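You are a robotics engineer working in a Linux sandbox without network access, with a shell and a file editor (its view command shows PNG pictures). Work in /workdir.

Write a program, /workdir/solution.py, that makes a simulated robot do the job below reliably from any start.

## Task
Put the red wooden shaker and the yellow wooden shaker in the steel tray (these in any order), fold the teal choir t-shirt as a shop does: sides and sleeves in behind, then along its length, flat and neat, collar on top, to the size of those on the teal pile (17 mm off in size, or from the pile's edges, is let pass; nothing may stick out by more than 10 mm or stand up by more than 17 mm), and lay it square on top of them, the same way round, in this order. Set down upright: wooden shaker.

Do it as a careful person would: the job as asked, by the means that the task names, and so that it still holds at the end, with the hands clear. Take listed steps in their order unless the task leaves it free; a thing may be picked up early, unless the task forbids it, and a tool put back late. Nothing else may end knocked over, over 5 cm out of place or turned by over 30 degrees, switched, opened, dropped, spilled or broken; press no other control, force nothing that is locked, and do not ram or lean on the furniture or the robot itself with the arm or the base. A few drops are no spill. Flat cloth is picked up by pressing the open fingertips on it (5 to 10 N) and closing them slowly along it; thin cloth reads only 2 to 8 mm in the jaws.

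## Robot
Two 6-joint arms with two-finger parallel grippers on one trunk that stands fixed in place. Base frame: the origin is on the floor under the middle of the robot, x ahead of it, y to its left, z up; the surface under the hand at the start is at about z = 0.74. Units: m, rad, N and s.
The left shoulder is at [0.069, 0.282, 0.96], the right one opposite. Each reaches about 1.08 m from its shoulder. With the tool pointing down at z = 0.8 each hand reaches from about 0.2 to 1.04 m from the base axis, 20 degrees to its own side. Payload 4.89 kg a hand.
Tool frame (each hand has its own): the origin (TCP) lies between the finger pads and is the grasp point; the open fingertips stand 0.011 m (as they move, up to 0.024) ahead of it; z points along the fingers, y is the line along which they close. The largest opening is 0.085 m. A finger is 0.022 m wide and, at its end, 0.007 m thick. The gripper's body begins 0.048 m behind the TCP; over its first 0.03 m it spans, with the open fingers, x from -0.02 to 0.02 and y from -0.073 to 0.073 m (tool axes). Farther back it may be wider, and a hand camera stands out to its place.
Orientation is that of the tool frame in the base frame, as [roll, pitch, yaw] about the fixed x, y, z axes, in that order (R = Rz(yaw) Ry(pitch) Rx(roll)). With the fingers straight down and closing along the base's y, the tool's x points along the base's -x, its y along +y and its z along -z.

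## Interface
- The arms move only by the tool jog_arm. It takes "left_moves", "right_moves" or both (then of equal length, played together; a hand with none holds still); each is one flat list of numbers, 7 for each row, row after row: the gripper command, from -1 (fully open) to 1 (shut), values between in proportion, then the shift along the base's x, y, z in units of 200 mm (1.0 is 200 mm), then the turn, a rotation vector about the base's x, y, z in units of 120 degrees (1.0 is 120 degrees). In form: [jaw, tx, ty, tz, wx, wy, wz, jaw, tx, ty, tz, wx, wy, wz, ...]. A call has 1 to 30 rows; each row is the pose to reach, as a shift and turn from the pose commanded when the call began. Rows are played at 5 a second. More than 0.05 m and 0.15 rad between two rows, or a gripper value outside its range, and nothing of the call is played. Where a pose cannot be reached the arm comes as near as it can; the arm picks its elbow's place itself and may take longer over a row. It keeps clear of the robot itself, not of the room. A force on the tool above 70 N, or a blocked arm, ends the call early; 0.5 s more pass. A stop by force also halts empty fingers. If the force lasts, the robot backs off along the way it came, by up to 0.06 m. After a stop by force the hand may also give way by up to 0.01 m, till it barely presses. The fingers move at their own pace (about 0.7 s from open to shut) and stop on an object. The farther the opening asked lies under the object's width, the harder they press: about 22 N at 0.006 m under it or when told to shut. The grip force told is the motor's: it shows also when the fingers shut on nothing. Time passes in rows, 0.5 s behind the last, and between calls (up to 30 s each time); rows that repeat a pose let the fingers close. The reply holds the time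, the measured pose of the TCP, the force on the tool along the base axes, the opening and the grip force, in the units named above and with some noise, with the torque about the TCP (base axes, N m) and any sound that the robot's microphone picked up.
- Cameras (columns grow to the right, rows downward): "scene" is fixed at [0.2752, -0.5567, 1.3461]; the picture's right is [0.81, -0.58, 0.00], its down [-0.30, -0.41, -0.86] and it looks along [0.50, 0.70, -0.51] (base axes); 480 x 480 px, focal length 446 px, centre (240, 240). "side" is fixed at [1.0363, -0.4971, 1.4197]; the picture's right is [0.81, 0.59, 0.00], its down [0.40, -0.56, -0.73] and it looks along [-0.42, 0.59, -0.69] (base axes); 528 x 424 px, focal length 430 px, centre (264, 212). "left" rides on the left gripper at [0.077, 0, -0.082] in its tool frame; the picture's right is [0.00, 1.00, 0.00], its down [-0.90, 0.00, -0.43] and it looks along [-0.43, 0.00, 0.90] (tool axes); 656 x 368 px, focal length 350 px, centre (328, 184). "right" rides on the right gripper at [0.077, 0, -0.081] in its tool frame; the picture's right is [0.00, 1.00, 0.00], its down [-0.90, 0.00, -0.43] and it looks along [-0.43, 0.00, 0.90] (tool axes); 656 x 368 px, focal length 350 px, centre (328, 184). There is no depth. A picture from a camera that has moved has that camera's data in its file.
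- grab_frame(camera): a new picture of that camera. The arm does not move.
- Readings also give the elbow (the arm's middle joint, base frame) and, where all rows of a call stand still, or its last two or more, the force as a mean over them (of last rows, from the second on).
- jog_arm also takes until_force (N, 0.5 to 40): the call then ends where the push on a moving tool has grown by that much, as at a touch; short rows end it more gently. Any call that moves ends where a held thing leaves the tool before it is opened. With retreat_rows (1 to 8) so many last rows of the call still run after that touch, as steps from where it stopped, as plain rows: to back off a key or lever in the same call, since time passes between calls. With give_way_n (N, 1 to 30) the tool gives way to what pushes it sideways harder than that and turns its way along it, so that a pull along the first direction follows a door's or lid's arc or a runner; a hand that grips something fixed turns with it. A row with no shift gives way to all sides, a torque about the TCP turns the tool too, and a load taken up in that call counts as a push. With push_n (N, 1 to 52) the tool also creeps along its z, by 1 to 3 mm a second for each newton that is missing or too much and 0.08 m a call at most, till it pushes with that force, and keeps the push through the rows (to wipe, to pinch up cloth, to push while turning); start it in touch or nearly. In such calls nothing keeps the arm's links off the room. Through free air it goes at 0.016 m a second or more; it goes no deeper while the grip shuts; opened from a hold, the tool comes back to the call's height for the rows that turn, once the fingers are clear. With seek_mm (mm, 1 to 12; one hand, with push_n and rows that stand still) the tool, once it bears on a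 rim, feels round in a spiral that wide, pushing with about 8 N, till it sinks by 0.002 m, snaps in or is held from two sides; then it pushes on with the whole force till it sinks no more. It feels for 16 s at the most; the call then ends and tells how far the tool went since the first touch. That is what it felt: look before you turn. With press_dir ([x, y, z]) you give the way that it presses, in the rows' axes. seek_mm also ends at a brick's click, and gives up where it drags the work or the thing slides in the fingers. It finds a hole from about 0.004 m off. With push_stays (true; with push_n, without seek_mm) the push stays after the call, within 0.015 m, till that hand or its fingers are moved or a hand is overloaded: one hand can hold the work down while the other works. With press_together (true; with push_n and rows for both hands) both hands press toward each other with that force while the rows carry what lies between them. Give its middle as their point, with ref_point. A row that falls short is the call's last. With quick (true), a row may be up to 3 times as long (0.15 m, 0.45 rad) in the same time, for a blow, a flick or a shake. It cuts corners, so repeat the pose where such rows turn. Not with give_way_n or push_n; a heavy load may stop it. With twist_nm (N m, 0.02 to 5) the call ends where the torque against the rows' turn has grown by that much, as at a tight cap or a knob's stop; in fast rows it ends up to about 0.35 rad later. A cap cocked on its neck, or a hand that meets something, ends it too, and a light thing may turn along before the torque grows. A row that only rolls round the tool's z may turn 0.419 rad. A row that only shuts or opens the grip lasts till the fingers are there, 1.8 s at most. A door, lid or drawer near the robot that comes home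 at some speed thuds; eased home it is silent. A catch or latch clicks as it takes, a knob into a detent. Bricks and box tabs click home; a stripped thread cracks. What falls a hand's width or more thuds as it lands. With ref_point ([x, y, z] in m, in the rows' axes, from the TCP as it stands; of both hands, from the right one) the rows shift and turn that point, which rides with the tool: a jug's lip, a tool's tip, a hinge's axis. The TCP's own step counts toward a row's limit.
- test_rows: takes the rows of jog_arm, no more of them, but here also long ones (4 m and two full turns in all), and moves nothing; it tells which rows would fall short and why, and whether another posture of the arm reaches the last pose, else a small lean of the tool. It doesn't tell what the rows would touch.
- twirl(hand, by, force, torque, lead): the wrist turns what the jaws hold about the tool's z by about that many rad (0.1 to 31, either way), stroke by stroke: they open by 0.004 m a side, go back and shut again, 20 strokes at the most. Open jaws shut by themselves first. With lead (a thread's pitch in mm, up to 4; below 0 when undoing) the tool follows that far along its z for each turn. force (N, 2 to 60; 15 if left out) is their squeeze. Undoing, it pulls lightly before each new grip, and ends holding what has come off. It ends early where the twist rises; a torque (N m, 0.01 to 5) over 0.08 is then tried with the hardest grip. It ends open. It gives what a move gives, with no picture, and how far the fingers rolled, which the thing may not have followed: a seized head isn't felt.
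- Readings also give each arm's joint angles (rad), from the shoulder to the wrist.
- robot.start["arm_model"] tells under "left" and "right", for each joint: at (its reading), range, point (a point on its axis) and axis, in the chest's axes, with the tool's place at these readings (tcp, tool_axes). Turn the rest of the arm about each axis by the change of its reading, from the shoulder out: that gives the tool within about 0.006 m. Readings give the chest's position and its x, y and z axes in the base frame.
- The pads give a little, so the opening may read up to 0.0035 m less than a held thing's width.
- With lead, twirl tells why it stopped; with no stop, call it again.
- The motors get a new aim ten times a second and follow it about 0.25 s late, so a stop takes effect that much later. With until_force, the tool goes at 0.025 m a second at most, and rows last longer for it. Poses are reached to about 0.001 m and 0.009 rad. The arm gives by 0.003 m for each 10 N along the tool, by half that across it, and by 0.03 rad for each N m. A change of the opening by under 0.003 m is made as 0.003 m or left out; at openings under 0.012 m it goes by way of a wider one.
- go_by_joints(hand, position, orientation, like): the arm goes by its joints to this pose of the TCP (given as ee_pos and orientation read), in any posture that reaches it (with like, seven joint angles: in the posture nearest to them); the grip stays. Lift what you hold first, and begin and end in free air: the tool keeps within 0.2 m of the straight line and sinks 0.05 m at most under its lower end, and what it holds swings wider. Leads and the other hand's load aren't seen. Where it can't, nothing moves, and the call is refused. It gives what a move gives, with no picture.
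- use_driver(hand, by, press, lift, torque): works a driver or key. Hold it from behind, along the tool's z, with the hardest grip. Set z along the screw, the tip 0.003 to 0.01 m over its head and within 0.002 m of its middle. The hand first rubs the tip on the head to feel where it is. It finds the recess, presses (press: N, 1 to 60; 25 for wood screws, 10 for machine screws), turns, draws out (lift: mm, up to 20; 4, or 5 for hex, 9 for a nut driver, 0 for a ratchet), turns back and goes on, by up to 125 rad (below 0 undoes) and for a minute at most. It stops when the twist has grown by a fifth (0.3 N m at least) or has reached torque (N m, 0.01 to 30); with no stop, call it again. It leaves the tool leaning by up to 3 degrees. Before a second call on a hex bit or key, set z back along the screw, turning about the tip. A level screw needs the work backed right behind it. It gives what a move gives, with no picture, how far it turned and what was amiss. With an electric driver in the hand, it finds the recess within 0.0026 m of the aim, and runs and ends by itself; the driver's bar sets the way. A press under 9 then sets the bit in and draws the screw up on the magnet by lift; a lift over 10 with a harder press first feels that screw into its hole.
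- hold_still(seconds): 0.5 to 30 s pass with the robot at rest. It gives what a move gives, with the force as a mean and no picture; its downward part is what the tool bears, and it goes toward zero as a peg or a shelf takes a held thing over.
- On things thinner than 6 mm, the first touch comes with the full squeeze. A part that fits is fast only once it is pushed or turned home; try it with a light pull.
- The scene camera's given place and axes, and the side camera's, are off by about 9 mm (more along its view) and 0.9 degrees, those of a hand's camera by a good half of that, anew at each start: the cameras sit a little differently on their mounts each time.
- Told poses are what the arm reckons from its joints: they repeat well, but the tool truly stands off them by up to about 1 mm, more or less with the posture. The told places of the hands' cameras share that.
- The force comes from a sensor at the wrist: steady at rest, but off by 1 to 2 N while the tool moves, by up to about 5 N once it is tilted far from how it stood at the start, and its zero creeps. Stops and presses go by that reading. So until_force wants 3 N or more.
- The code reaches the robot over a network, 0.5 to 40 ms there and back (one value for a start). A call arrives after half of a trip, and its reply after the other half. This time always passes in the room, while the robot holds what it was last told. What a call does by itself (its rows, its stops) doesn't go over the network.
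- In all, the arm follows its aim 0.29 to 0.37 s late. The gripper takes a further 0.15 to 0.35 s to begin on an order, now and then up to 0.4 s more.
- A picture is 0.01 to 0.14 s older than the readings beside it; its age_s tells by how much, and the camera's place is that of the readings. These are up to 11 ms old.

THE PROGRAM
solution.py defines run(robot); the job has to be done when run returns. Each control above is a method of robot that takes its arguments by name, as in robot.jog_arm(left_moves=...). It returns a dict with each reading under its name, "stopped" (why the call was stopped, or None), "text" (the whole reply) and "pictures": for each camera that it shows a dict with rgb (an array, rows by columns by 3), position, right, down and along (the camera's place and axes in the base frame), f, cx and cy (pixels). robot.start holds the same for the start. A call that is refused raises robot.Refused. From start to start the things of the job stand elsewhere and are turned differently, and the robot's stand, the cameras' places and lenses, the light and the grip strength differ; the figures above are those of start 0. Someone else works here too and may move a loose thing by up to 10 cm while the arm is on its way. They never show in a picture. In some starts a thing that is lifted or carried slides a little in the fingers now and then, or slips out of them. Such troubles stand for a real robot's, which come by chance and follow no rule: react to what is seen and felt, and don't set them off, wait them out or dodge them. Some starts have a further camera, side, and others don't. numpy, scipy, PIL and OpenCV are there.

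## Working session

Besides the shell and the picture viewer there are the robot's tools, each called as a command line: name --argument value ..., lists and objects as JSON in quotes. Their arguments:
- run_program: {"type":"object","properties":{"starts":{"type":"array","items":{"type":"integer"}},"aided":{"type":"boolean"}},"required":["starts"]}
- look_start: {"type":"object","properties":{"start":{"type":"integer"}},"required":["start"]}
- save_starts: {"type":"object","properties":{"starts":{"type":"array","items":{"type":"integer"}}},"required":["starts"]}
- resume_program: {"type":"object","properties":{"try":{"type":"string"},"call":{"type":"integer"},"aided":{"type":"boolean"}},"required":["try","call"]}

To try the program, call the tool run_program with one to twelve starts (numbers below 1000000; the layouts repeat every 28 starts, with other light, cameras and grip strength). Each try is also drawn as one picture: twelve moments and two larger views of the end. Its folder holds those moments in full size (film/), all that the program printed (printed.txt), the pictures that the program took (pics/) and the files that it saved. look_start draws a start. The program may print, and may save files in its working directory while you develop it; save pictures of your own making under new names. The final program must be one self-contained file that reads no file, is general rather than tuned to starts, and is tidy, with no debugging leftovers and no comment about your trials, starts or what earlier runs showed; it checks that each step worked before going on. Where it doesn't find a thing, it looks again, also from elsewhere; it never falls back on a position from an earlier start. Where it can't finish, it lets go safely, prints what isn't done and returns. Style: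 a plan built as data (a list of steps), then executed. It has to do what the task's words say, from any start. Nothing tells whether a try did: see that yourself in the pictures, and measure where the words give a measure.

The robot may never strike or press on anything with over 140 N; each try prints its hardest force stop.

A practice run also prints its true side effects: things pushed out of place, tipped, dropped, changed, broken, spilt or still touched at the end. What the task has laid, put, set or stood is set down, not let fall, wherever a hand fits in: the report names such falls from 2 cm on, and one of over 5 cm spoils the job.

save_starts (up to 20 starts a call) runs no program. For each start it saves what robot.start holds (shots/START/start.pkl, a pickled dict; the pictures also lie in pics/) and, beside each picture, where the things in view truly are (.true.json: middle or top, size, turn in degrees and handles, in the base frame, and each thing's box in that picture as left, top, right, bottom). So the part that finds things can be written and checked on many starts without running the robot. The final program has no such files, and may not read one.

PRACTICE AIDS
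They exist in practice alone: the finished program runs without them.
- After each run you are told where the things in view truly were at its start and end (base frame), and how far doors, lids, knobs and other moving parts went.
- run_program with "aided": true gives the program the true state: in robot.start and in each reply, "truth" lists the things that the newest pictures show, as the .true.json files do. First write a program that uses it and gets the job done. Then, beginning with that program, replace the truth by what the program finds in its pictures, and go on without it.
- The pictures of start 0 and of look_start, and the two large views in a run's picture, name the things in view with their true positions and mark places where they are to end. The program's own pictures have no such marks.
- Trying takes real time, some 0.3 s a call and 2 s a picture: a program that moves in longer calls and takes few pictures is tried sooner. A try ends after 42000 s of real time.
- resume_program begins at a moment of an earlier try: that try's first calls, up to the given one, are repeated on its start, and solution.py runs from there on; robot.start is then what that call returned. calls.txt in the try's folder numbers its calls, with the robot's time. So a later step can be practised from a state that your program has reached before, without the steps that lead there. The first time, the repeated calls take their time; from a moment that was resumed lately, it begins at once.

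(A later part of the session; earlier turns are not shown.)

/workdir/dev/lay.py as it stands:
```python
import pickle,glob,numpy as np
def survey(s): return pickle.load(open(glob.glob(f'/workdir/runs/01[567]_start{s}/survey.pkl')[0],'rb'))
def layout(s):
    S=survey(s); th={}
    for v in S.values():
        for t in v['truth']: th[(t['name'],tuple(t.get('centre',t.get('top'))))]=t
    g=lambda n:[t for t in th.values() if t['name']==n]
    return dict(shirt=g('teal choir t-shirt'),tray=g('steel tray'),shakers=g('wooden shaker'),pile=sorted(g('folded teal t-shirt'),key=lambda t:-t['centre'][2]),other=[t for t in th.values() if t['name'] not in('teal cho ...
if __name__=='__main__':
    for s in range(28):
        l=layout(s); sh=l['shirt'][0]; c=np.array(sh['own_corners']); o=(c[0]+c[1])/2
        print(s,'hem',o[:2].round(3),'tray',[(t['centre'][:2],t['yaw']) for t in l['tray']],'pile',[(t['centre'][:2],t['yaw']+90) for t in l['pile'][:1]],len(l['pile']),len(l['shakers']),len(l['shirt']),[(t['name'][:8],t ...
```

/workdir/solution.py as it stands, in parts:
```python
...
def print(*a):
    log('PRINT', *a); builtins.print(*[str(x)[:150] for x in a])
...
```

run_program --starts '[300,291,105,110,94,108,54,0,8,14,6,4]' --aided true

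```text
start 300: the program ran to its end; ended at 74 s after 54 calls; force stops 0; side effects: none; picture: runs/039_start300/film.png
truly, at the start (base frame, m): wooden shaker middle [0.683, 0.073, 0.77], turned -89.0 degrees; choir tray top [0.904, 0.152, 0.744], turned -84.0 degrees; wooden shaker middle [0.753, 0.17, 0.77], turned -122.0 degrees; teal choir t-shirt middle [0.89, -0.168, 0.742], its own corners (two of the hem, then the upper outer ends) [[0.668, 0.011, 0.742], [0.65, -0.321, 0.742], [0.991, -0.426, 0.743], [1.018, 0.078, 0.743]], the middle of its top edge [1.093, -0.179, 0.742], 100% lying open; folded teal t-shirt middle [0.806, -0.606, 0.771], turned -84.0 degrees; folded teal t-shirt middle [0.806, -0.599, 0.75], turned -87.0 degrees
truly, at the end (base frame, m): wooden shaker middle [0.879, 0.125, 0.774], turned -54.0 degrees; choir tray top [0.904, 0.152, 0.744], turned -84.0 degrees; wooden shaker middle [0.926, 0.179, 0.774], turned -99.0 degrees; teal choir t-shirt middle [0.89, -0.168, 0.742], its own corners (two of the hem, then the upper outer ends) [[0.668, 0.011, 0.742], [0.65, -0.321, 0.742], [0.991, -0.426, 0.743], [1.018, 0.078, 0.743]], the middle of its top edge [1.093, -0.179, 0.742], 100% lying open; steel tray middle [0.904, 0.152, 0.755], turned -84.0 degrees; folded teal t-shirt middle [0.806, -0.606, 0.771], turned -84.0 degrees; folded teal t-shirt middle [0.806, -0.599, 0.75], turned -87.0 degrees
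The job is done.

start 291: the program ran to its end; ended at 74 s after 54 calls; force stops 0; side effects: none; picture: runs/039_start291/film.png
truly, at the start (base frame, m): wooden shaker middle [0.686, 0.107, 0.77], turned -100.0 degrees; choir tray top [0.877, 0.127, 0.744], turned -103.0 degrees; wooden shaker middle [0.694, 0.228, 0.77], turned -83.0 degrees; teal choir t-shirt middle [0.875, -0.212, 0.742], its own corners (two of the hem, then the upper outer ends) [[0.646, -0.043, 0.742], [0.641, -0.376, 0.742], [0.986, -0.466, 0.743], [0.993, 0.038, 0.743]], the middle of its top edge [1.078, -0.215, 0.742], 100% lying open; steel tray middle [0.877, 0.127, 0.755], turned -103.0 degrees
truly, at the end (base frame, m): wooden shaker middle [0.895, 0.097, 0.774], turned -87.0 degrees; choir tray top [0.877, 0.127, 0.744], turned -103.0 degrees; wooden shaker middle [0.856, 0.157, 0.774], turned -79.0 degrees; teal choir t-shirt middle [0.875, -0.212, 0.742], its own corners (two of the hem, then the upper outer ends) [[0.646, -0.043, 0.742], [0.641, -0.376, 0.742], [0.986, -0.466, 0.743], [0.993, 0.038, 0.743]], the middle of its top edge [1.078, -0.215, 0.742], 100% lying open; steel tray middle [0.877, 0.127, 0.755], turned -103.0 degrees; folded teal t-shirt middle [0.82, -0.673, 0.771], turned -84.0 degrees; folded teal t-shirt middle [0.82, -0.666, 0.75], turned -86.0 degrees
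The job is done.

start 105: the program ran to its end; ended at 95 s after 72 calls; force stops 0; side effects: none; picture: runs/039_start105/film.png
truly, at the start (base frame, m): wooden shaker middle [0.739, 0.024, 0.77], turned 83.0 degrees; choir tray top [0.915, 0.16, 0.744], turned -105.0 degrees; wooden shaker middle [0.658, 0.173, 0.77], turned 102.0 degrees; teal choir t-shirt middle [0.848, -0.223, 0.742], its own corners (two of the hem, then the upper outer ends) [[0.612, -0.063, 0.742], [0.621, -0.396, 0.742], [0.97, -0.472, 0.743], [0.956, 0.032, 0.743]], the middle of its top edge [1.051, -0.218, 0.742], 100% lying open; steel tray middle [0.915, 0.16, 0.755], turned -105.0 degrees
truly, at the end (base frame, m): wooden shaker middle [0.945, 0.177, 0.774], turned 97.0 degrees; choir tray top [0.915, 0.16, 0.744], turned -105.0 degrees; wooden shaker middle [0.883, 0.142, 0.774], turned 20.0 degrees; teal choir t-shirt middle [0.848, -0.223, 0.742], its own corners (two of the hem, then the upper outer ends) [[0.612, -0.063, 0.742], [0.621, -0.396, 0.742], [0.97, -0.472, 0.743], [0.956, 0.032, 0.743]], the middle of its top edge [1.051, -0.218, 0.742], 100% lying open; steel tray middle [0.915, 0.16, 0.755], turned -105.0 degrees; folded teal t-shirt middle [0.884, -0.659, 0.771], turned -104.0 degrees; folded teal t-shirt middle [0.882, -0.658, 0.75], turned -106.0 degrees
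put the shakers in the tray: stopped in row 7 (left hand): the held thing left the tool; the commanded pose is now the measured one
The job is done.

start 110: the program ran to its end; ended at 79 s after 54 calls; force stops 0; side effects: none; picture: runs/039_start110/film.png
truly, at the start (base frame, m): wooden shaker middle [0.73, 0.009, 0.77], turned 102.0 degrees; choir tray top [0.942, 0.155, 0.744], turned -120.0 degrees; wooden shaker middle [0.675, 0.118, 0.77], turned -98.0 degrees; teal choir t-shirt middle [0.839, -0.222, 0.742], its own corners (two of the hem, then the upper outer ends) [[0.608, -0.055, 0.742], [0.607, -0.388, 0.742], [0.953, -0.475, 0.743], [0.954, 0.03, 0.743]], the middle of its top edge [1.042, -0.222, 0.742], 100% lying open; steel tray middle [0.942, 0.155, 0.755], turned -120.0 degrees
truly, at the end (base frame, m): wooden shaker middle [0.977, 0.162, 0.774], turned 105.0 degrees; choir tray top [0.942, 0.155, 0.744], turned -120.0 degrees; wooden shaker middle [0.906, 0.144, 0.774], turned -101.0 degrees; teal choir t-shirt middle [0.839, -0.222, 0.742], its own corners (two of the hem, then the upper outer ends) [[0.608, -0.055, 0.742], [0.607, -0.388, 0.742], [0.953, -0.475, 0.743], [0.954, 0.03, 0.743]], the middle of its top edge [1.042, -0.222, 0.742], 100% lying open; steel tray middle [0.942, 0.155, 0.755], turned -120.0 degrees; folded teal t-shirt middle [0.842, -0.672, 0.771], turned -72.0 degrees; folded teal t-shirt middle [0.84, -0.665, 0.75], turned -75.0 degrees
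The job is done.

start 94: the program ran to its end; ended at 78 s after 56 calls; force stops 0; side effects: none; picture: runs/039_start94/film.png
truly, at the start (base frame, m): wooden shaker middle [0.809, -0.069, 0.77], turned -83.0 degrees; choir tray top [0.877, 0.063, 0.744], turned -97.0 degrees; wooden shaker middle [0.661, 0.166, 0.77], turned -97.0 degrees; teal choir t-shirt middle [0.862, -0.261, 0.742], its own corners (two of the hem, then the upper outer ends) [[0.628, -0.098, 0.742], [0.633, -0.431, 0.742], [0.981, -0.512, 0.743], [0.972, -0.007, 0.743]], the middle of its top edge [1.065, -0.258, 0.742], 100% lying open; steel tray middle [0.877, 0.063, 0.755], turned -97.0 degrees
truly, at the end (base frame, m): wooden shaker middle [0.898, 0.036, 0.774], turned -55.0 degrees; choir tray top [0.877, 0.063, 0.744], turned -97.0 degrees; wooden shaker middle [0.851, 0.091, 0.774], turned -82.0 degrees; teal choir t-shirt middle [0.862, -0.261, 0.742], its own corners (two of the hem, then the upper outer ends) [[0.628, -0.098, 0.742], [0.633, -0.431, 0.742], [0.981, -0.512, 0.743], [0.972, -0.007, 0.743]], the middle of its top edge [1.065, -0.258, 0.742], 100% lying open; steel tray middle [0.877, 0.063, 0.755], turned -97.0 degrees; folded teal t-shirt middle [0.864, -0.723, 0.771], turned -65.0 degrees; folded teal t-shirt middle [0.861, -0.722, 0.75], turned -67.0 degrees
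The job is done.

start 108: the program ran to its end; ended at 69 s after 54 calls; force stops 0; side effects: none; picture: runs/039_start108/film.png
truly, at the start (base frame, m): wooden shaker middle [0.708, 0.084, 0.77], turned -61.0 degrees; choir tray top [0.861, 0.19, 0.744], turned -90.0 degrees; wooden shaker middle [0.699, 0.211, 0.77], turned 176.0 degrees; teal choir t-shirt middle [0.891, -0.183, 0.742], its own corners (two of the hem, then the upper outer ends) [[0.658, -0.018, 0.742], [0.661, -0.351, 0.742], [1.007, -0.435, 0.743], [1.004, 0.07, 0.743]], the middle of its top edge [1.094, -0.182, 0.742], 100% lying open; steel tray middle [0.861, 0.19, 0.755], turned -90.0 degrees
truly, at the end (base frame, m): wooden shaker middle [0.834, 0.166, 0.774], turned -33.0 degrees; choir tray top [0.861, 0.19, 0.744], turned -90.0 degrees; wooden shaker middle [0.885, 0.217, 0.774], turned -165.0 degrees; teal choir t-shirt middle [0.891, -0.183, 0.742], its own corners (two of the hem, then the upper outer ends) [[0.658, -0.018, 0.742], [0.661, -0.351, 0.742], [1.007, -0.435, 0.743], [1.004, 0.07, 0.743]], the middle of its top edge [1.094, -0.182, 0.742], 100% lying open; steel tray middle [0.861, 0.19, 0.755], turned -90.0 degrees; folded teal t-shirt middle [0.849, -0.59, 0.771], turned -119.0 degrees; folded teal t-shirt middle [0.847, -0.582, 0.75], turned -122.0 degrees
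The job is done.

start 54: the program ran to its end; ended at 79 s after 56 calls; force stops 0; side effects: none; picture: runs/039_start54/film.png
truly, at the start (base frame, m): wooden shaker middle [0.73, 0.009, 0.77], turned 102.0 degrees; choir tray top [0.942, 0.155, 0.744], turned -120.0 degrees; wooden shaker middle [0.675, 0.118, 0.77], turned -98.0 degrees; teal choir t-shirt middle [0.839, -0.222, 0.742], its own corners (two of the hem, then the upper outer ends) [[0.608, -0.055, 0.742], [0.607, -0.388, 0.742], [0.953, -0.475, 0.743], [0.954, 0.03, 0.743]], the middle of its top edge [1.042, -0.222, 0.742], 100% lying open; steel tray middle [0.942, 0.155, 0.755], turned -120.0 degrees
truly, at the end (base frame, m): wooden shaker middle [0.976, 0.163, 0.774], turned 104.0 degrees; choir tray top [0.942, 0.155, 0.744], turned -120.0 degrees; wooden shaker middle [0.906, 0.145, 0.774], turned -103.0 degrees; teal choir t-shirt middle [0.839, -0.222, 0.742], its own corners (two of the hem, then the upper outer ends) [[0.608, -0.055, 0.742], [0.607, -0.388, 0.742], [0.953, -0.475, 0.743], [0.954, 0.03, 0.743]], the middle of its top edge [1.042, -0.222, 0.742], 100% lying open; steel tray middle [0.942, 0.155, 0.755], turned -120.0 degrees; folded teal t-shirt middle [0.842, -0.672, 0.771], turned -72.0 degrees; folded teal t-shirt middle [0.84, -0.665, 0.75], turned -75.0 degrees
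The job is done.

start 0: the program ran to its end; ended at 75 s after 54 calls; force stops 0; side effects: none; picture: runs/039_start0/film.png
truly, at the start (base frame, m): wooden shaker middle [0.663, 0.058, 0.77], turned -112.0 degrees; choir tray top [0.825, 0.125, 0.744], turned -78.0 degrees; wooden shaker middle [0.667, 0.221, 0.77], turned -91.0 degrees; teal choir t-shirt middle [0.882, -0.23, 0.742], its own corners (two of the hem, then the upper outer ends) [[0.65, -0.064, 0.742], [0.651, -0.397, 0.742], [0.997, -0.482, 0.743], [0.996, 0.022, 0.743]], the middle of its top edge [1.085, -0.23, 0.742], 100% lying open; steel tray middle [0.825, 0.125, 0.755], turned -78.0 degrees
truly, at the end (base frame, m): wooden shaker middle [0.853, 0.105, 0.774], turned -69.0 degrees; choir tray top [0.825, 0.125, 0.744], turned -78.0 degrees; wooden shaker middle [0.794, 0.143, 0.774], turned -62.0 degrees; teal choir t-shirt middle [0.882, -0.23, 0.742], its own corners (two of the hem, then the upper outer ends) [[0.65, -0.064, 0.742], [0.651, -0.397, 0.742], [0.997, -0.482, 0.743], [0.996, 0.022, 0.743]], the middle of its top edge [1.085, -0.23, 0.742], 100% lying open; steel tray middle [0.825, 0.125, 0.755], turned -78.0 degrees; folded teal t-shirt middle [0.898, -0.654, 0.771], turned -106.0 degrees; folded teal t-shirt middle [0.897, -0.651, 0.75], turned -109.0 degrees
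The job is done.

start 8: the program ran to its end; ended at 75 s after 54 calls; force stops 0; side effects: none; picture: runs/039_start8/film.png
truly, at the start (base frame, m): wooden shaker middle [0.691, 0.031, 0.77], turned -102.0 degrees; choir tray top [0.856, 0.115, 0.744], turned -111.0 degrees; wooden shaker middle [0.708, 0.236, 0.77], turned -60.0 degrees; teal choir t-shirt middle [0.878, -0.203, 0.742], its own corners (two of the hem, then the upper outer ends) [[0.648, -0.034, 0.742], [0.645, -0.367, 0.742], [0.99, -0.457, 0.743], [0.995, 0.048, 0.743]], the middle of its top edge [1.081, -0.206, 0.742], 100% lying open; steel tray middle [0.856, 0.115, 0.755], turned -111.0 degrees
truly, at the end (base frame, m): wooden shaker middle [0.871, 0.082, 0.774], turned -91.0 degrees; choir tray top [0.856, 0.115, 0.744], turned -111.0 degrees; wooden shaker middle [0.842, 0.146, 0.774], turned -65.0 degrees; teal choir t-shirt middle [0.878, -0.203, 0.742], its own corners (two of the hem, then the upper outer ends) [[0.648, -0.034, 0.742], [0.645, -0.367, 0.742], [0.99, -0.457, 0.743], [0.995, 0.048, 0.743]], the middle of its top edge [1.081, -0.206, 0.742], 100% lying open; steel tray middle [0.856, 0.115, 0.755], turned -111.0 degrees; folded teal t-shirt middle [0.842, -0.643, 0.771], turned -118.0 degrees; folded teal t-shirt middle [0.84, -0.634, 0.75], turned -120.0 degrees
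The job is done.

start 14: the program ran to its end; ended at 98 s after 70 calls; force stops 0; side effects: none; picture: runs/039_start14/film.png
truly, at the start (base frame, m): wooden shaker middle [0.729, 0.029, 0.77], turned -92.0 degrees; choir tray top [0.916, 0.179, 0.744], turned -64.0 degrees; wooden shaker middle [0.653, 0.165, 0.77], turned -116.0 degrees; teal choir t-shirt middle [0.883, -0.214, 0.742], its own corners (two of the hem, then the upper outer ends) [[0.65, -0.05, 0.742], [0.653, -0.383, 0.742], [1.0, -0.465, 0.743], [0.995, 0.039, 0.743]], the middle of its top edge [1.086, -0.212, 0.742], 100% lying open; steel tray middle [0.916, 0.179, 0.755], turned -64.0 degrees
truly, at the end (base frame, m): wooden shaker middle [0.948, 0.167, 0.774], turned -48.0 degrees; choir tray top [0.916, 0.179, 0.744], turned -64.0 degrees; wooden shaker middle [0.881, 0.189, 0.774], turned -68.0 degrees; teal choir t-shirt middle [0.883, -0.214, 0.742], its own corners (two of the hem, then the upper outer ends) [[0.65, -0.05, 0.742], [0.653, -0.383, 0.742], [1.0, -0.465, 0.743], [0.995, 0.039, 0.743]], the middle of its top edge [1.086, -0.212, 0.742], 100% lying open; steel tray middle [0.916, 0.179, 0.755], turned -64.0 degrees; folded teal t-shirt middle [0.919, -0.612, 0.771], turned -102.0 degrees; folded teal t-shirt middle [0.917, -0.612, 0.75], turned -104.0 degrees
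put the shakers in the tray: stopped in row 6 (left hand): the held thing left the tool; the commanded pose is now the measured one
The job is done.

start 6: the program ran to its end; ended at 71 s after 54 calls; force stops 0; side effects: none; picture: runs/039_start6/film.png
truly, at the start (base frame, m): wooden shaker middle [0.727, 0.045, 0.77], turned -112.0 degrees; choir tray top [0.865, 0.194, 0.744], turned -76.0 degrees; wooden shaker middle [0.701, 0.197, 0.77], turned -55.0 degrees; teal choir t-shirt middle [0.862, -0.162, 0.742], its own corners (two of the hem, then the upper outer ends) [[0.625, -0.004, 0.742], [0.637, -0.337, 0.742], [0.986, -0.41, 0.743], [0.968, 0.094, 0.743]], the middle of its top edge [1.065, -0.155, 0.742], 100% lying open; steel tray middle [0.865, 0.194, 0.755], turned -76.0 degrees
truly, at the end (base frame, m): wooden shaker middle [0.845, 0.165, 0.774], turned -65.0 degrees; choir tray top [0.865, 0.194, 0.744], turned -76.0 degrees; wooden shaker middle [0.883, 0.227, 0.774], turned -23.0 degrees; teal choir t-shirt middle [0.862, -0.162, 0.742], its own corners (two of the hem, then the upper outer ends) [[0.625, -0.004, 0.742], [0.637, -0.337, 0.742], [0.986, -0.41, 0.743], [0.968, 0.094, 0.743]], the middle of its top edge [1.065, -0.155, 0.742], 100% lying open; steel tray middle [0.865, 0.194, 0.755], turned -76.0 degrees; folded teal t-shirt middle [0.916, -0.616, 0.771], turned -75.0 degrees; folded teal t-shirt middle [0.914, -0.607, 0.75], turned -77.0 degrees
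The job is done.

start 4: the program ran to its end; ended at 74 s after 56 calls; force stops 0; side effects: none; picture: runs/039_start4/film.png
truly, at the start (base frame, m): wooden shaker middle [0.711, 0.088, 0.77], turned -154.0 degrees; choir tray top [0.861, 0.188, 0.744], turned -104.0 degrees; wooden shaker middle [0.719, 0.255, 0.77], turned -54.0 degrees; teal choir t-shirt middle [0.893, -0.209, 0.742], its own corners (two of the hem, then the upper outer ends) [[0.668, -0.033, 0.742], [0.655, -0.366, 0.742], [0.997, -0.465, 0.743], [1.018, 0.039, 0.743]], the middle of its top edge [1.096, -0.217, 0.742], 100% lying open
truly, at the end (base frame, m): wooden shaker middle [0.829, 0.171, 0.774], turned -140.0 degrees; choir tray top [0.861, 0.188, 0.744], turned -104.0 degrees; wooden shaker middle [0.888, 0.21, 0.774], turned -53.0 degrees; teal choir t-shirt middle [0.893, -0.209, 0.742], its own corners (two of the hem, then the upper outer ends) [[0.668, -0.033, 0.742], [0.655, -0.366, 0.742], [0.997, -0.465, 0.743], [1.018, 0.039, 0.743]], the middle of its top edge [1.096, -0.217, 0.742], 100% lying open; steel tray middle [0.861, 0.188, 0.755], turned -104.0 degrees; folded teal t-shirt middle [0.897, -0.649, 0.771], turned -94.0 degrees; folded teal t-shirt middle [0.895, -0.649, 0.75], turned -96.0 degrees
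The job is done.
```

```bash
cd /workdir && cat src/*.py > solution.py && awk 'length>120' solution.py; wc -l solution.py; ls runs | tail -5
```

```text
1336 solution.py
039_start4
039_start54
039_start6
039_start8
039_start94
```

```bash
cd /workdir && cat src/a_base.py src/z_plan.py src/f_shakers.py
```

```text
"""Puts two shakers in a tray, folds a t-shirt as a shop does and lays it on its pile."""
from dataclasses import dataclass

import cv2
import numpy as np
from scipy.interpolate import CubicHermiteSpline
from scipy.optimize import brentq, least_squares, minimize
from scipy.spatial.transform import Rotation

TABLE = 0.74
HANDS = ('left', 'right')

# The shirt's left half as it lies face up: u from the hem to the collar, v to the left.
COLLAR = [(0.436, 0.067), (0.449, 0.053), (0.439, 0.038), (0.433, 0.012)]
OPEN_HALF = [(0.0, 0.166), (0.262, 0.166), (0.247, 0.205), (0.342, 0.261), (0.399, 0.16)] + COLLAR
LOGO_U, LOGO_RADIUS = 0.303, 0.035
FOLDED_LENGTH, FOLDED_WIDTH, FOLDED_THICKNESS = 0.229, 0.189, 0.021
PILE_TOP = TABLE + 2 * FOLDED_THICKNESS
SHAKER_RADIUS, SHAKER_HEIGHT = 0.021, 0.06
TRAY_LENGTH, TRAY_WIDTH, TRAY_FLOOR, TRAY_RIM = 0.15, 0.13, TABLE + 0.004, TABLE + 0.03


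class Trouble(Exception):
    """A step did not go as it should."""


# ---------------------------------------------------------------- geometry

def unit(degrees):
    return np.array([np.cos(np.radians(degrees)), np.sin(np.radians(degrees))])


def azimuth(vector):
    return float(np.degrees(np.arctan2(vector[1], vector[0])))


def wrap(degrees, period=360):
    return (degrees + period / 2) % period - period / 2


def at(point, z):
    return np.array([point[0], point[1], z])


def up(height):
    return np.array([0.0, 0.0, height])


def norm(vector):
    return np.linalg.norm(vector, axis=-1)


@dataclass
class Frame:
    """A place and a heading on the table; u runs along the heading and v to its left."""
    origin: np.ndarray
    heading: float

    @property
    def axes(self):
        return np.array([unit(self.heading), unit(self.heading + 90)])

    def world(self, local):
        return self.origin + np.asarray(local, float) @ self.axes

    def local(self, world):
        return (np.asarray(world, float)[..., :2] - self.origin) @ self.axes.T

    def moved(self, u=0.0, v=0.0, turn=0.0):
        return Frame(self.world([u, v]), self.heading + turn)


def rectangle(length, width):
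    return np.array([(-1, -1), (1, -1), (1, 1), (-1, 1)]) * (length / 2, width / 2)


# ---------------------------------------------------------------- the plan

LET_PASS = 0.017


@dataclass
class Step:
    """An action, with the look and the check that tell whether it is still needed.

    A step without an action only checks; if it is not met, that is reported and the plan goes on.
    """
    name: str
    look: callable
    done: callable
    action: callable = None
    tries: int = 3


def lies_at(shirt, goal, distance, angle):
    frame = shirt.frame
    return norm(frame.origin - goal.origin) < distance and abs(wrap(frame.heading - goal.heading)) < angle


def has_pile_size(job):
    return all(abs(np.array(job.shirt.size()) - (FOLDED_LENGTH, FOLDED_WIDTH)) <= LET_PASS)


PLAN = [
    Step('look the table over', None, lambda job: job.shirt_side is not None, survey),
    Step('put the shakers in the tray', look_at_shakers, shakers_in_tray, put_shaker_in_tray, tries=10),
    Step('bring the hem within reach', look_at_shirt, lambda job: hem_stance(job.shirt.frame) <= 20, swing_hem),
    Step('fold the first side in', look_at_shirt, lambda job: job.shirt.stage >= HALF_FOLDED, fold_first_side),
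    Step('fold the second side in', look_at_shirt, lambda job: job.shirt.stage >= STRIP, fold_second_side),
    Step('turn the strip', look_at_shirt, lambda job: lies_at(job.shirt, slanted(job), 0.03, 7), turn_strip),
    Step('fold it along its length', look_at_shirt, lambda job: job.shirt.stage == PACKET, fold_length),
    Step("have it at the pile's size", None, has_pile_size),
    Step('make room for the pile', look_at_shirt, lambda job: lies_at(job.shirt, beyond(dock(job)), 0.025, 8),
         lambda job: slide_packet(job, beyond(dock(job)))),
    Step('fetch the pile', look_at_pile, lambda job: lies_at(job.pile, dock(job), 0.05, 15),
         lambda job: push_pile(job, dock(job))),
    Step('line the shirt up with the pile', look_at_shirt,
         lambda job: lies_at(job.shirt, beyond(job.pile.frame), 0.012, 4),
         lambda job: slide_packet(job, beyond(job.pile.frame))),
    Step('lay the shirt on the pile', look_for_packet, lambda job: job.laid, lay_on_pile),
    Step('have it square on the pile', None, lambda job: lies_at(job.shirt, job.pile.frame, LET_PASS, 6)),
    Step('put the pile back', look_at_pile, lambda job: lies_at(job.pile, job.pile_home, 0.035, 15),
         lambda job: push_pile(job, job.pile_home)),
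    Step('have the shakers still in the tray', look_at_shakers, shakers_in_tray),
]


def let_go(job):
    """Sets down on the table whatever the hands still hold, opens them and lifts them clear."""
    arms = job.arms
    shut = [hand for hand in HANDS if arms.openings[hand] == SHUT]
    if shut:
        arms.grip(**dict.fromkeys(shut, SHUT))
        holding = [hand for hand in shut if arms.width(hand) > EMPTY_JAWS]
        if holding:
            x, _, z = np.min([arms.tip(hand) for hand in holding], axis=0)
            if x < job.table_edge:
                arms.shift(holding, np.array([job.table_edge + 0.3 - x, 0, 0]), speed=0.15)
            arms.shift(holding, up(TABLE - z), until_force=4)
        arms.grip(**{hand: min(arms.width(hand) + 0.025, WIDE_OPEN) for hand in shut})
    low = [hand for hand in HANDS if arms.tip(hand)[2] < 0.89]
    if low:
        arms.move({hand: [Aim(at(arms.tip(hand), 0.9))] for hand in low}, speed=0.15)


def carry_out(step, job):
    """Looks, checks and acts in turn till the step is done or its tries are spent. Tells which."""
    for tries_left in range(step.tries if step.action else 0, -1, -1):
        try:
            if step.look:
                step.look(job)
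            if step.done(job):
                return True
            if tries_left:
                step.action(job)
        except Trouble as trouble:
            print(f'{step.name}: {trouble}')
            try:
                let_go(job)
            except Trouble as further:
                print(f'letting go: {further}')
    return False


def run(robot):
    job, not_done = Job(Arms(robot)), []
    for index, step in enumerate(PLAN):
        if not carry_out(step, job):
            not_done += PLAN[index:] if step.action else [step]
            if step.action:
                break
    print('Not done: ' + '; '.join(step.name for step in not_done) if not_done else 'The job is done.')


# ---------------------------------------------------------------- the shakers

SHAKER_COLOURS = ('red', 'yellow')
SHAKER_TOP = TRAY_FLOOR + SHAKER_HEIGHT
TRAY_SLOTS = rectangle(0.05, 0.05)
STANDING_GRIP, LYING_GRIP, GRIP_OVER_RIM = 0.038, 0.025, 0.049


def outside_of(tray, points):
    """How far points lie outside of the tray's rim; below zero within it."""
    beyond = abs(tray.local(points)) - (TRAY_LENGTH / 2, TRAY_WIDTH / 2)
    return np.where(beyond.max(axis=-1) > 0, norm(np.maximum(beyond, 0)), beyond.max(axis=-1))


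def stands_in(tray, shaker):
    return shaker.posture == STANDING and outside_of(tray, shaker.place) < -0.008


def look_closely(arms, colour, shaker):
    return search(arms, 'left', vantages(shaker.place, 0.24), lambda view: find_shaker(view, colour),
                  f'the {colour} shaker')


def look_at_shakers(job):
    """Looks for the tray and for both shakers."""
    arms, found = job.arms, {}
    middle = np.array([job.table_edge + 0.17, job.shirt_side + 0.17])

    def aims():
        yield vantage(middle, 0.42)
        if found.get('tray'):
            yield from vantages(found['tray'].origin, 0.28)[:3]
        yield from vantages(middle, 0.42)[1:]

    def gather(view):
        found['tray'] = found.get('tray') or find_tray(view)
        for colour in SHAKER_COLOURS:
            shaker = found.get(colour) or find_shaker(view, colour)
            on_table = shaker and shaker.place[0] > job.table_edge and shaker.place[1] < job.shirt_side + 0.55
            found[colour] = shaker if on_table else None
        return found if all(found.values()) else None

    search(arms, 'left', aims(), gather, 'the tray or a shaker')
    job.tray = found.pop('tray')
    job.shakers = {colour: look_closely(arms, colour, shaker) for colour, shaker in found.items()}


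def shakers_in_tray(job):
    return all(stands_in(job.tray, shaker) for shaker in job.shakers.values())


def roomiest_grip(job, shaker, other):
    """The yaw and the height at which the open fingers have most room between the tray's wall and the other shaker.

    A shaker on its side may also be taken by the top of its ends, with the fingertips above the wall.
    """
    ahead = outward('left', shaker.place)
    side = np.sign(outside_of(job.tray, shaker.place))
    if shaker.posture == LYING:
        grips = [(ahead + wrap(shaker.axis + turn - ahead, 180), height)
                 for turn, height in ((0, LYING_GRIP), (90, LYING_GRIP), (90, GRIP_OVER_RIM))]
    else:
        grips = [(ahead + turn, STANDING_GRIP) for turn in sorted(range(-90, 90, 15), key=abs)]

    def room(grip):
        yaw, height = grip
        fingers = shaker.place + np.outer([-0.045, 0.045], unit(yaw + 90))
        to_wall = side * outside_of(job.tray, fingers) if shaker.foot + height < TABLE + GRIP_OVER_RIM else []
        return min(*to_wall, *(norm(fingers - other.place) - 0.04), 0.02)

    return max(grips, key=room)


def short_of(shaker, yaw, lean, height, distance=0.0, opening=None):
    """An aim that stops so far short of the grip on a shaker."""
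    grip, along = at(shaker.place, shaker.foot + height), tool(yaw, lean * unit(yaw))[:, 2]
    return Aim(grip + (TIPS_AHEAD - distance) * along, yaw, lean * unit(yaw), opening)


def close_in(arms, colour, shaker, *grip):
    """Looks at a shaker from just above its grip, till it is seen to stay where it is."""
    for _ in range(3):
        arms.move({'left': [short_of(shaker, *grip, 0.09, WIDE_OPEN)]})
        seen = find_shaker(arms.look('left'), colour, shaker.posture)
        if seen is None or seen.posture != shaker.posture:
            break
        shift, shaker.place = norm(seen.place - shaker.place), seen.place
        if shift < 0.012:
            return
    raise Trouble(f'the {colour} shaker is not where it was')


def take_shaker(arms, colour, shaker, *grip):
    """Closes the left hand round a shaker, at the grip's yaw, lean and height."""
    arms.move({'left': [short_of(shaker, *grip, 0.07, 0.076)]})
    if arms.move({'left': [short_of(shaker, *grip)]}, until_force=6):
        raise Trouble(f'something is in the way of the grip on the {colour} shaker')
    arms.grip(left=SHUT)
    if not any(-0.004 < arms.width('left') - size < 0.0015 for size in (2 * SHAKER_RADIUS, SHAKER_HEIGHT)):
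        raise Trouble(f'the fingers have no proper hold on the {colour} shaker')


def has_slid(before, after, colour):
    """Whether the held shaker hangs lower in the later picture."""
    middle = int(before.middle[0])
    was, now = (view.paint(colour)[120:-3, middle - 20:middle + 21].mean(axis=1) for view in (before, after))
    return min(range(80), key=lambda rows: abs(was[rows:] - now[:len(now) - rows]).mean()) > 7


def set_down(arms, tip):
    """Lowers the left hand till what it holds touches. Tells whether it did so at about the tip's height."""
    touched = arms.move({'left': [Aim(tip - up(0.012))]}, until_force=4)
    return touched and arms.tip('left')[2] < tip[2] + 0.018


def release_shaker(arms):
    arms.grip(left=min(arms.width('left') + 0.014, WIDE_OPEN))
    arms.move({'left': [Aim(arms.tip('left') + up(0.08))]}, speed=0.15)


def move_shaker(job, colour, other, place, floor, new_yaw):
    """Takes a shaker to a place, on its feet if it stood and else on its side along the new yaw.

    It travels just clear of what is in its way. If it slides in the fingers before the tray's rim, or comes down
    on something other than the floor, it goes back.
    """
    arms, shaker = job.arms, job.shakers[colour]
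    yaw, height = roomiest_grip(job, shaker, other)
    if shaker.posture == LYING:
        new_yaw += wrap(yaw - shaker.axis, 180)
    lean = min(stance('left', place, new_yaw, top=0.85), 30)
    close_in(arms, colour, shaker, yaw, lean, height)
    take_shaker(arms, colour, shaker, yaw, lean, height)
    held = arms.look('left')
    start, end = arms.tip('left'), short_of(Shaker(place), new_yaw, lean, height + floor - TABLE).tip
    way = np.linspace(start, end, 30)[:, :2]
    obstacle = SHAKER_TOP if norm(way - other.place).min() < 0.058 else TRAY_RIM
    z = end[2] + obstacle + 0.015 - floor
    before_rim = way[max(np.argmax(outside_of(job.tray, way) < 0.035) - 1, 0)]
    arms.move({'left': [Aim(at(start, z)), Aim(at(before_rim, z), new_yaw, lean * unit(new_yaw))]}, speed=0.12)
    if shaker.posture == LYING or not has_slid(held, arms.look('left'), colour):
        arms.move({'left': [Aim(at(end, z))]}, speed=0.12)
        if set_down(arms, end) or has_slid(held, arms.look('left'), colour):
            return release_shaker(arms)
        z += max(arms.tip('left')[2] - end[2], 0)
    arms.move({'left': [Aim(at(arms.tip('left'), z)), Aim(at(start, z), yaw, lean * unit(yaw))]}, speed=0.12)
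    set_down(arms, start)
    release_shaker(arms)
    raise Trouble(f'the {colour} shaker was put back')


def stand_up(job, colour, other):
    """Lays a fallen shaker on a free spot, takes it there from a slant, and tips it onto its end."""
    arms, yaw = job.arms, 45
    spot = max((np.array([job.table_edge + 0.1, job.shirt_side + y]) for y in (0.34, 0.22)),
               key=lambda spot: min(norm(spot - other.place) - 0.04, outside_of(job.tray, spot), 0.06))
    move_shaker(job, colour, other, spot, TABLE, yaw)
    shaker = look_closely(arms, colour, Shaker(spot))
    if shaker.posture != LYING:
        return
    yaw += wrap(shaker.axis - yaw, 180)
    take_shaker(arms, colour, shaker, yaw, -55, LYING_GRIP)
    end = short_of(shaker, yaw, 35, SHAKER_HEIGHT / 2).tip
    arms.move({'left': [Aim(arms.tip('left') + up(0.025)), Aim(end + up(0.02), yaw, 35 * unit(yaw))]}, speed=0.12)
    set_down(arms, end)
    release_shaker(arms)


def freest_slot(tray, other):
    return max(tray.world(TRAY_SLOTS), key=lambda slot: norm(slot - other.place))


def put_shaker_in_tray(job):
    """Deals with the next shaker: one that blocks the tray's middle, else the nearest of those that stand outside."""
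    tray = job.tray

    def rank(colour):
        shaker = job.shakers[colour]
        lying = shaker.posture == LYING
        blocks = norm(freest_slot(tray, shaker) - shaker.place) < (0.062 if lying else 0.052)
        return not blocks, stands_in(tray, shaker), lying, norm(shaker.place - tray.origin)

    colour, other = sorted(job.shakers, key=rank)
    other = job.shakers[other]
    if job.shakers[colour].posture == LYING:
        return stand_up(job, colour, other)
    slot = freest_slot(tray, other)
    ahead = outward('left', slot)
    move_shaker(job, colour, other, slot, TRAY_FLOOR, ahead + wrap(tray.heading - ahead, 90))
```

```bash
cd /workdir && timeout 550 python dev/mock.py 0 9 24 2>&1 | tail -20; grep -c SLID runs/039_*/log.txt; cp solution.py dev/solution_040.py; cp -r src src_bak9; python -c "print([(s,s%28) for s in (419,423,429,412,416,411,422,440,425,433,437,405)])"
```

```text
0 The job is done.
   calls 115 t 226
9 The job is done.
   calls 115 t 225
24 The job is done.
   calls 108 t 215
runs/039_start0/log.txt:2
runs/039_start105/log.txt:2
runs/039_start108/log.txt:2
runs/039_start110/log.txt:2
runs/039_start14/log.txt:2
runs/039_start291/log.txt:2
runs/039_start300/log.txt:2
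runs/039_start4/log.txt:2
runs/039_start54/log.txt:2
runs/039_start6/log.txt:2
runs/039_start8/log.txt:2
runs/039_start94/log.txt:2
[(419, 27), (423, 3), (429, 9), (412, 20), (416, 24), (411, 19), (422, 2), (440, 20), (425, 5), (433, 13), (437, 17), (405, 13)]
```

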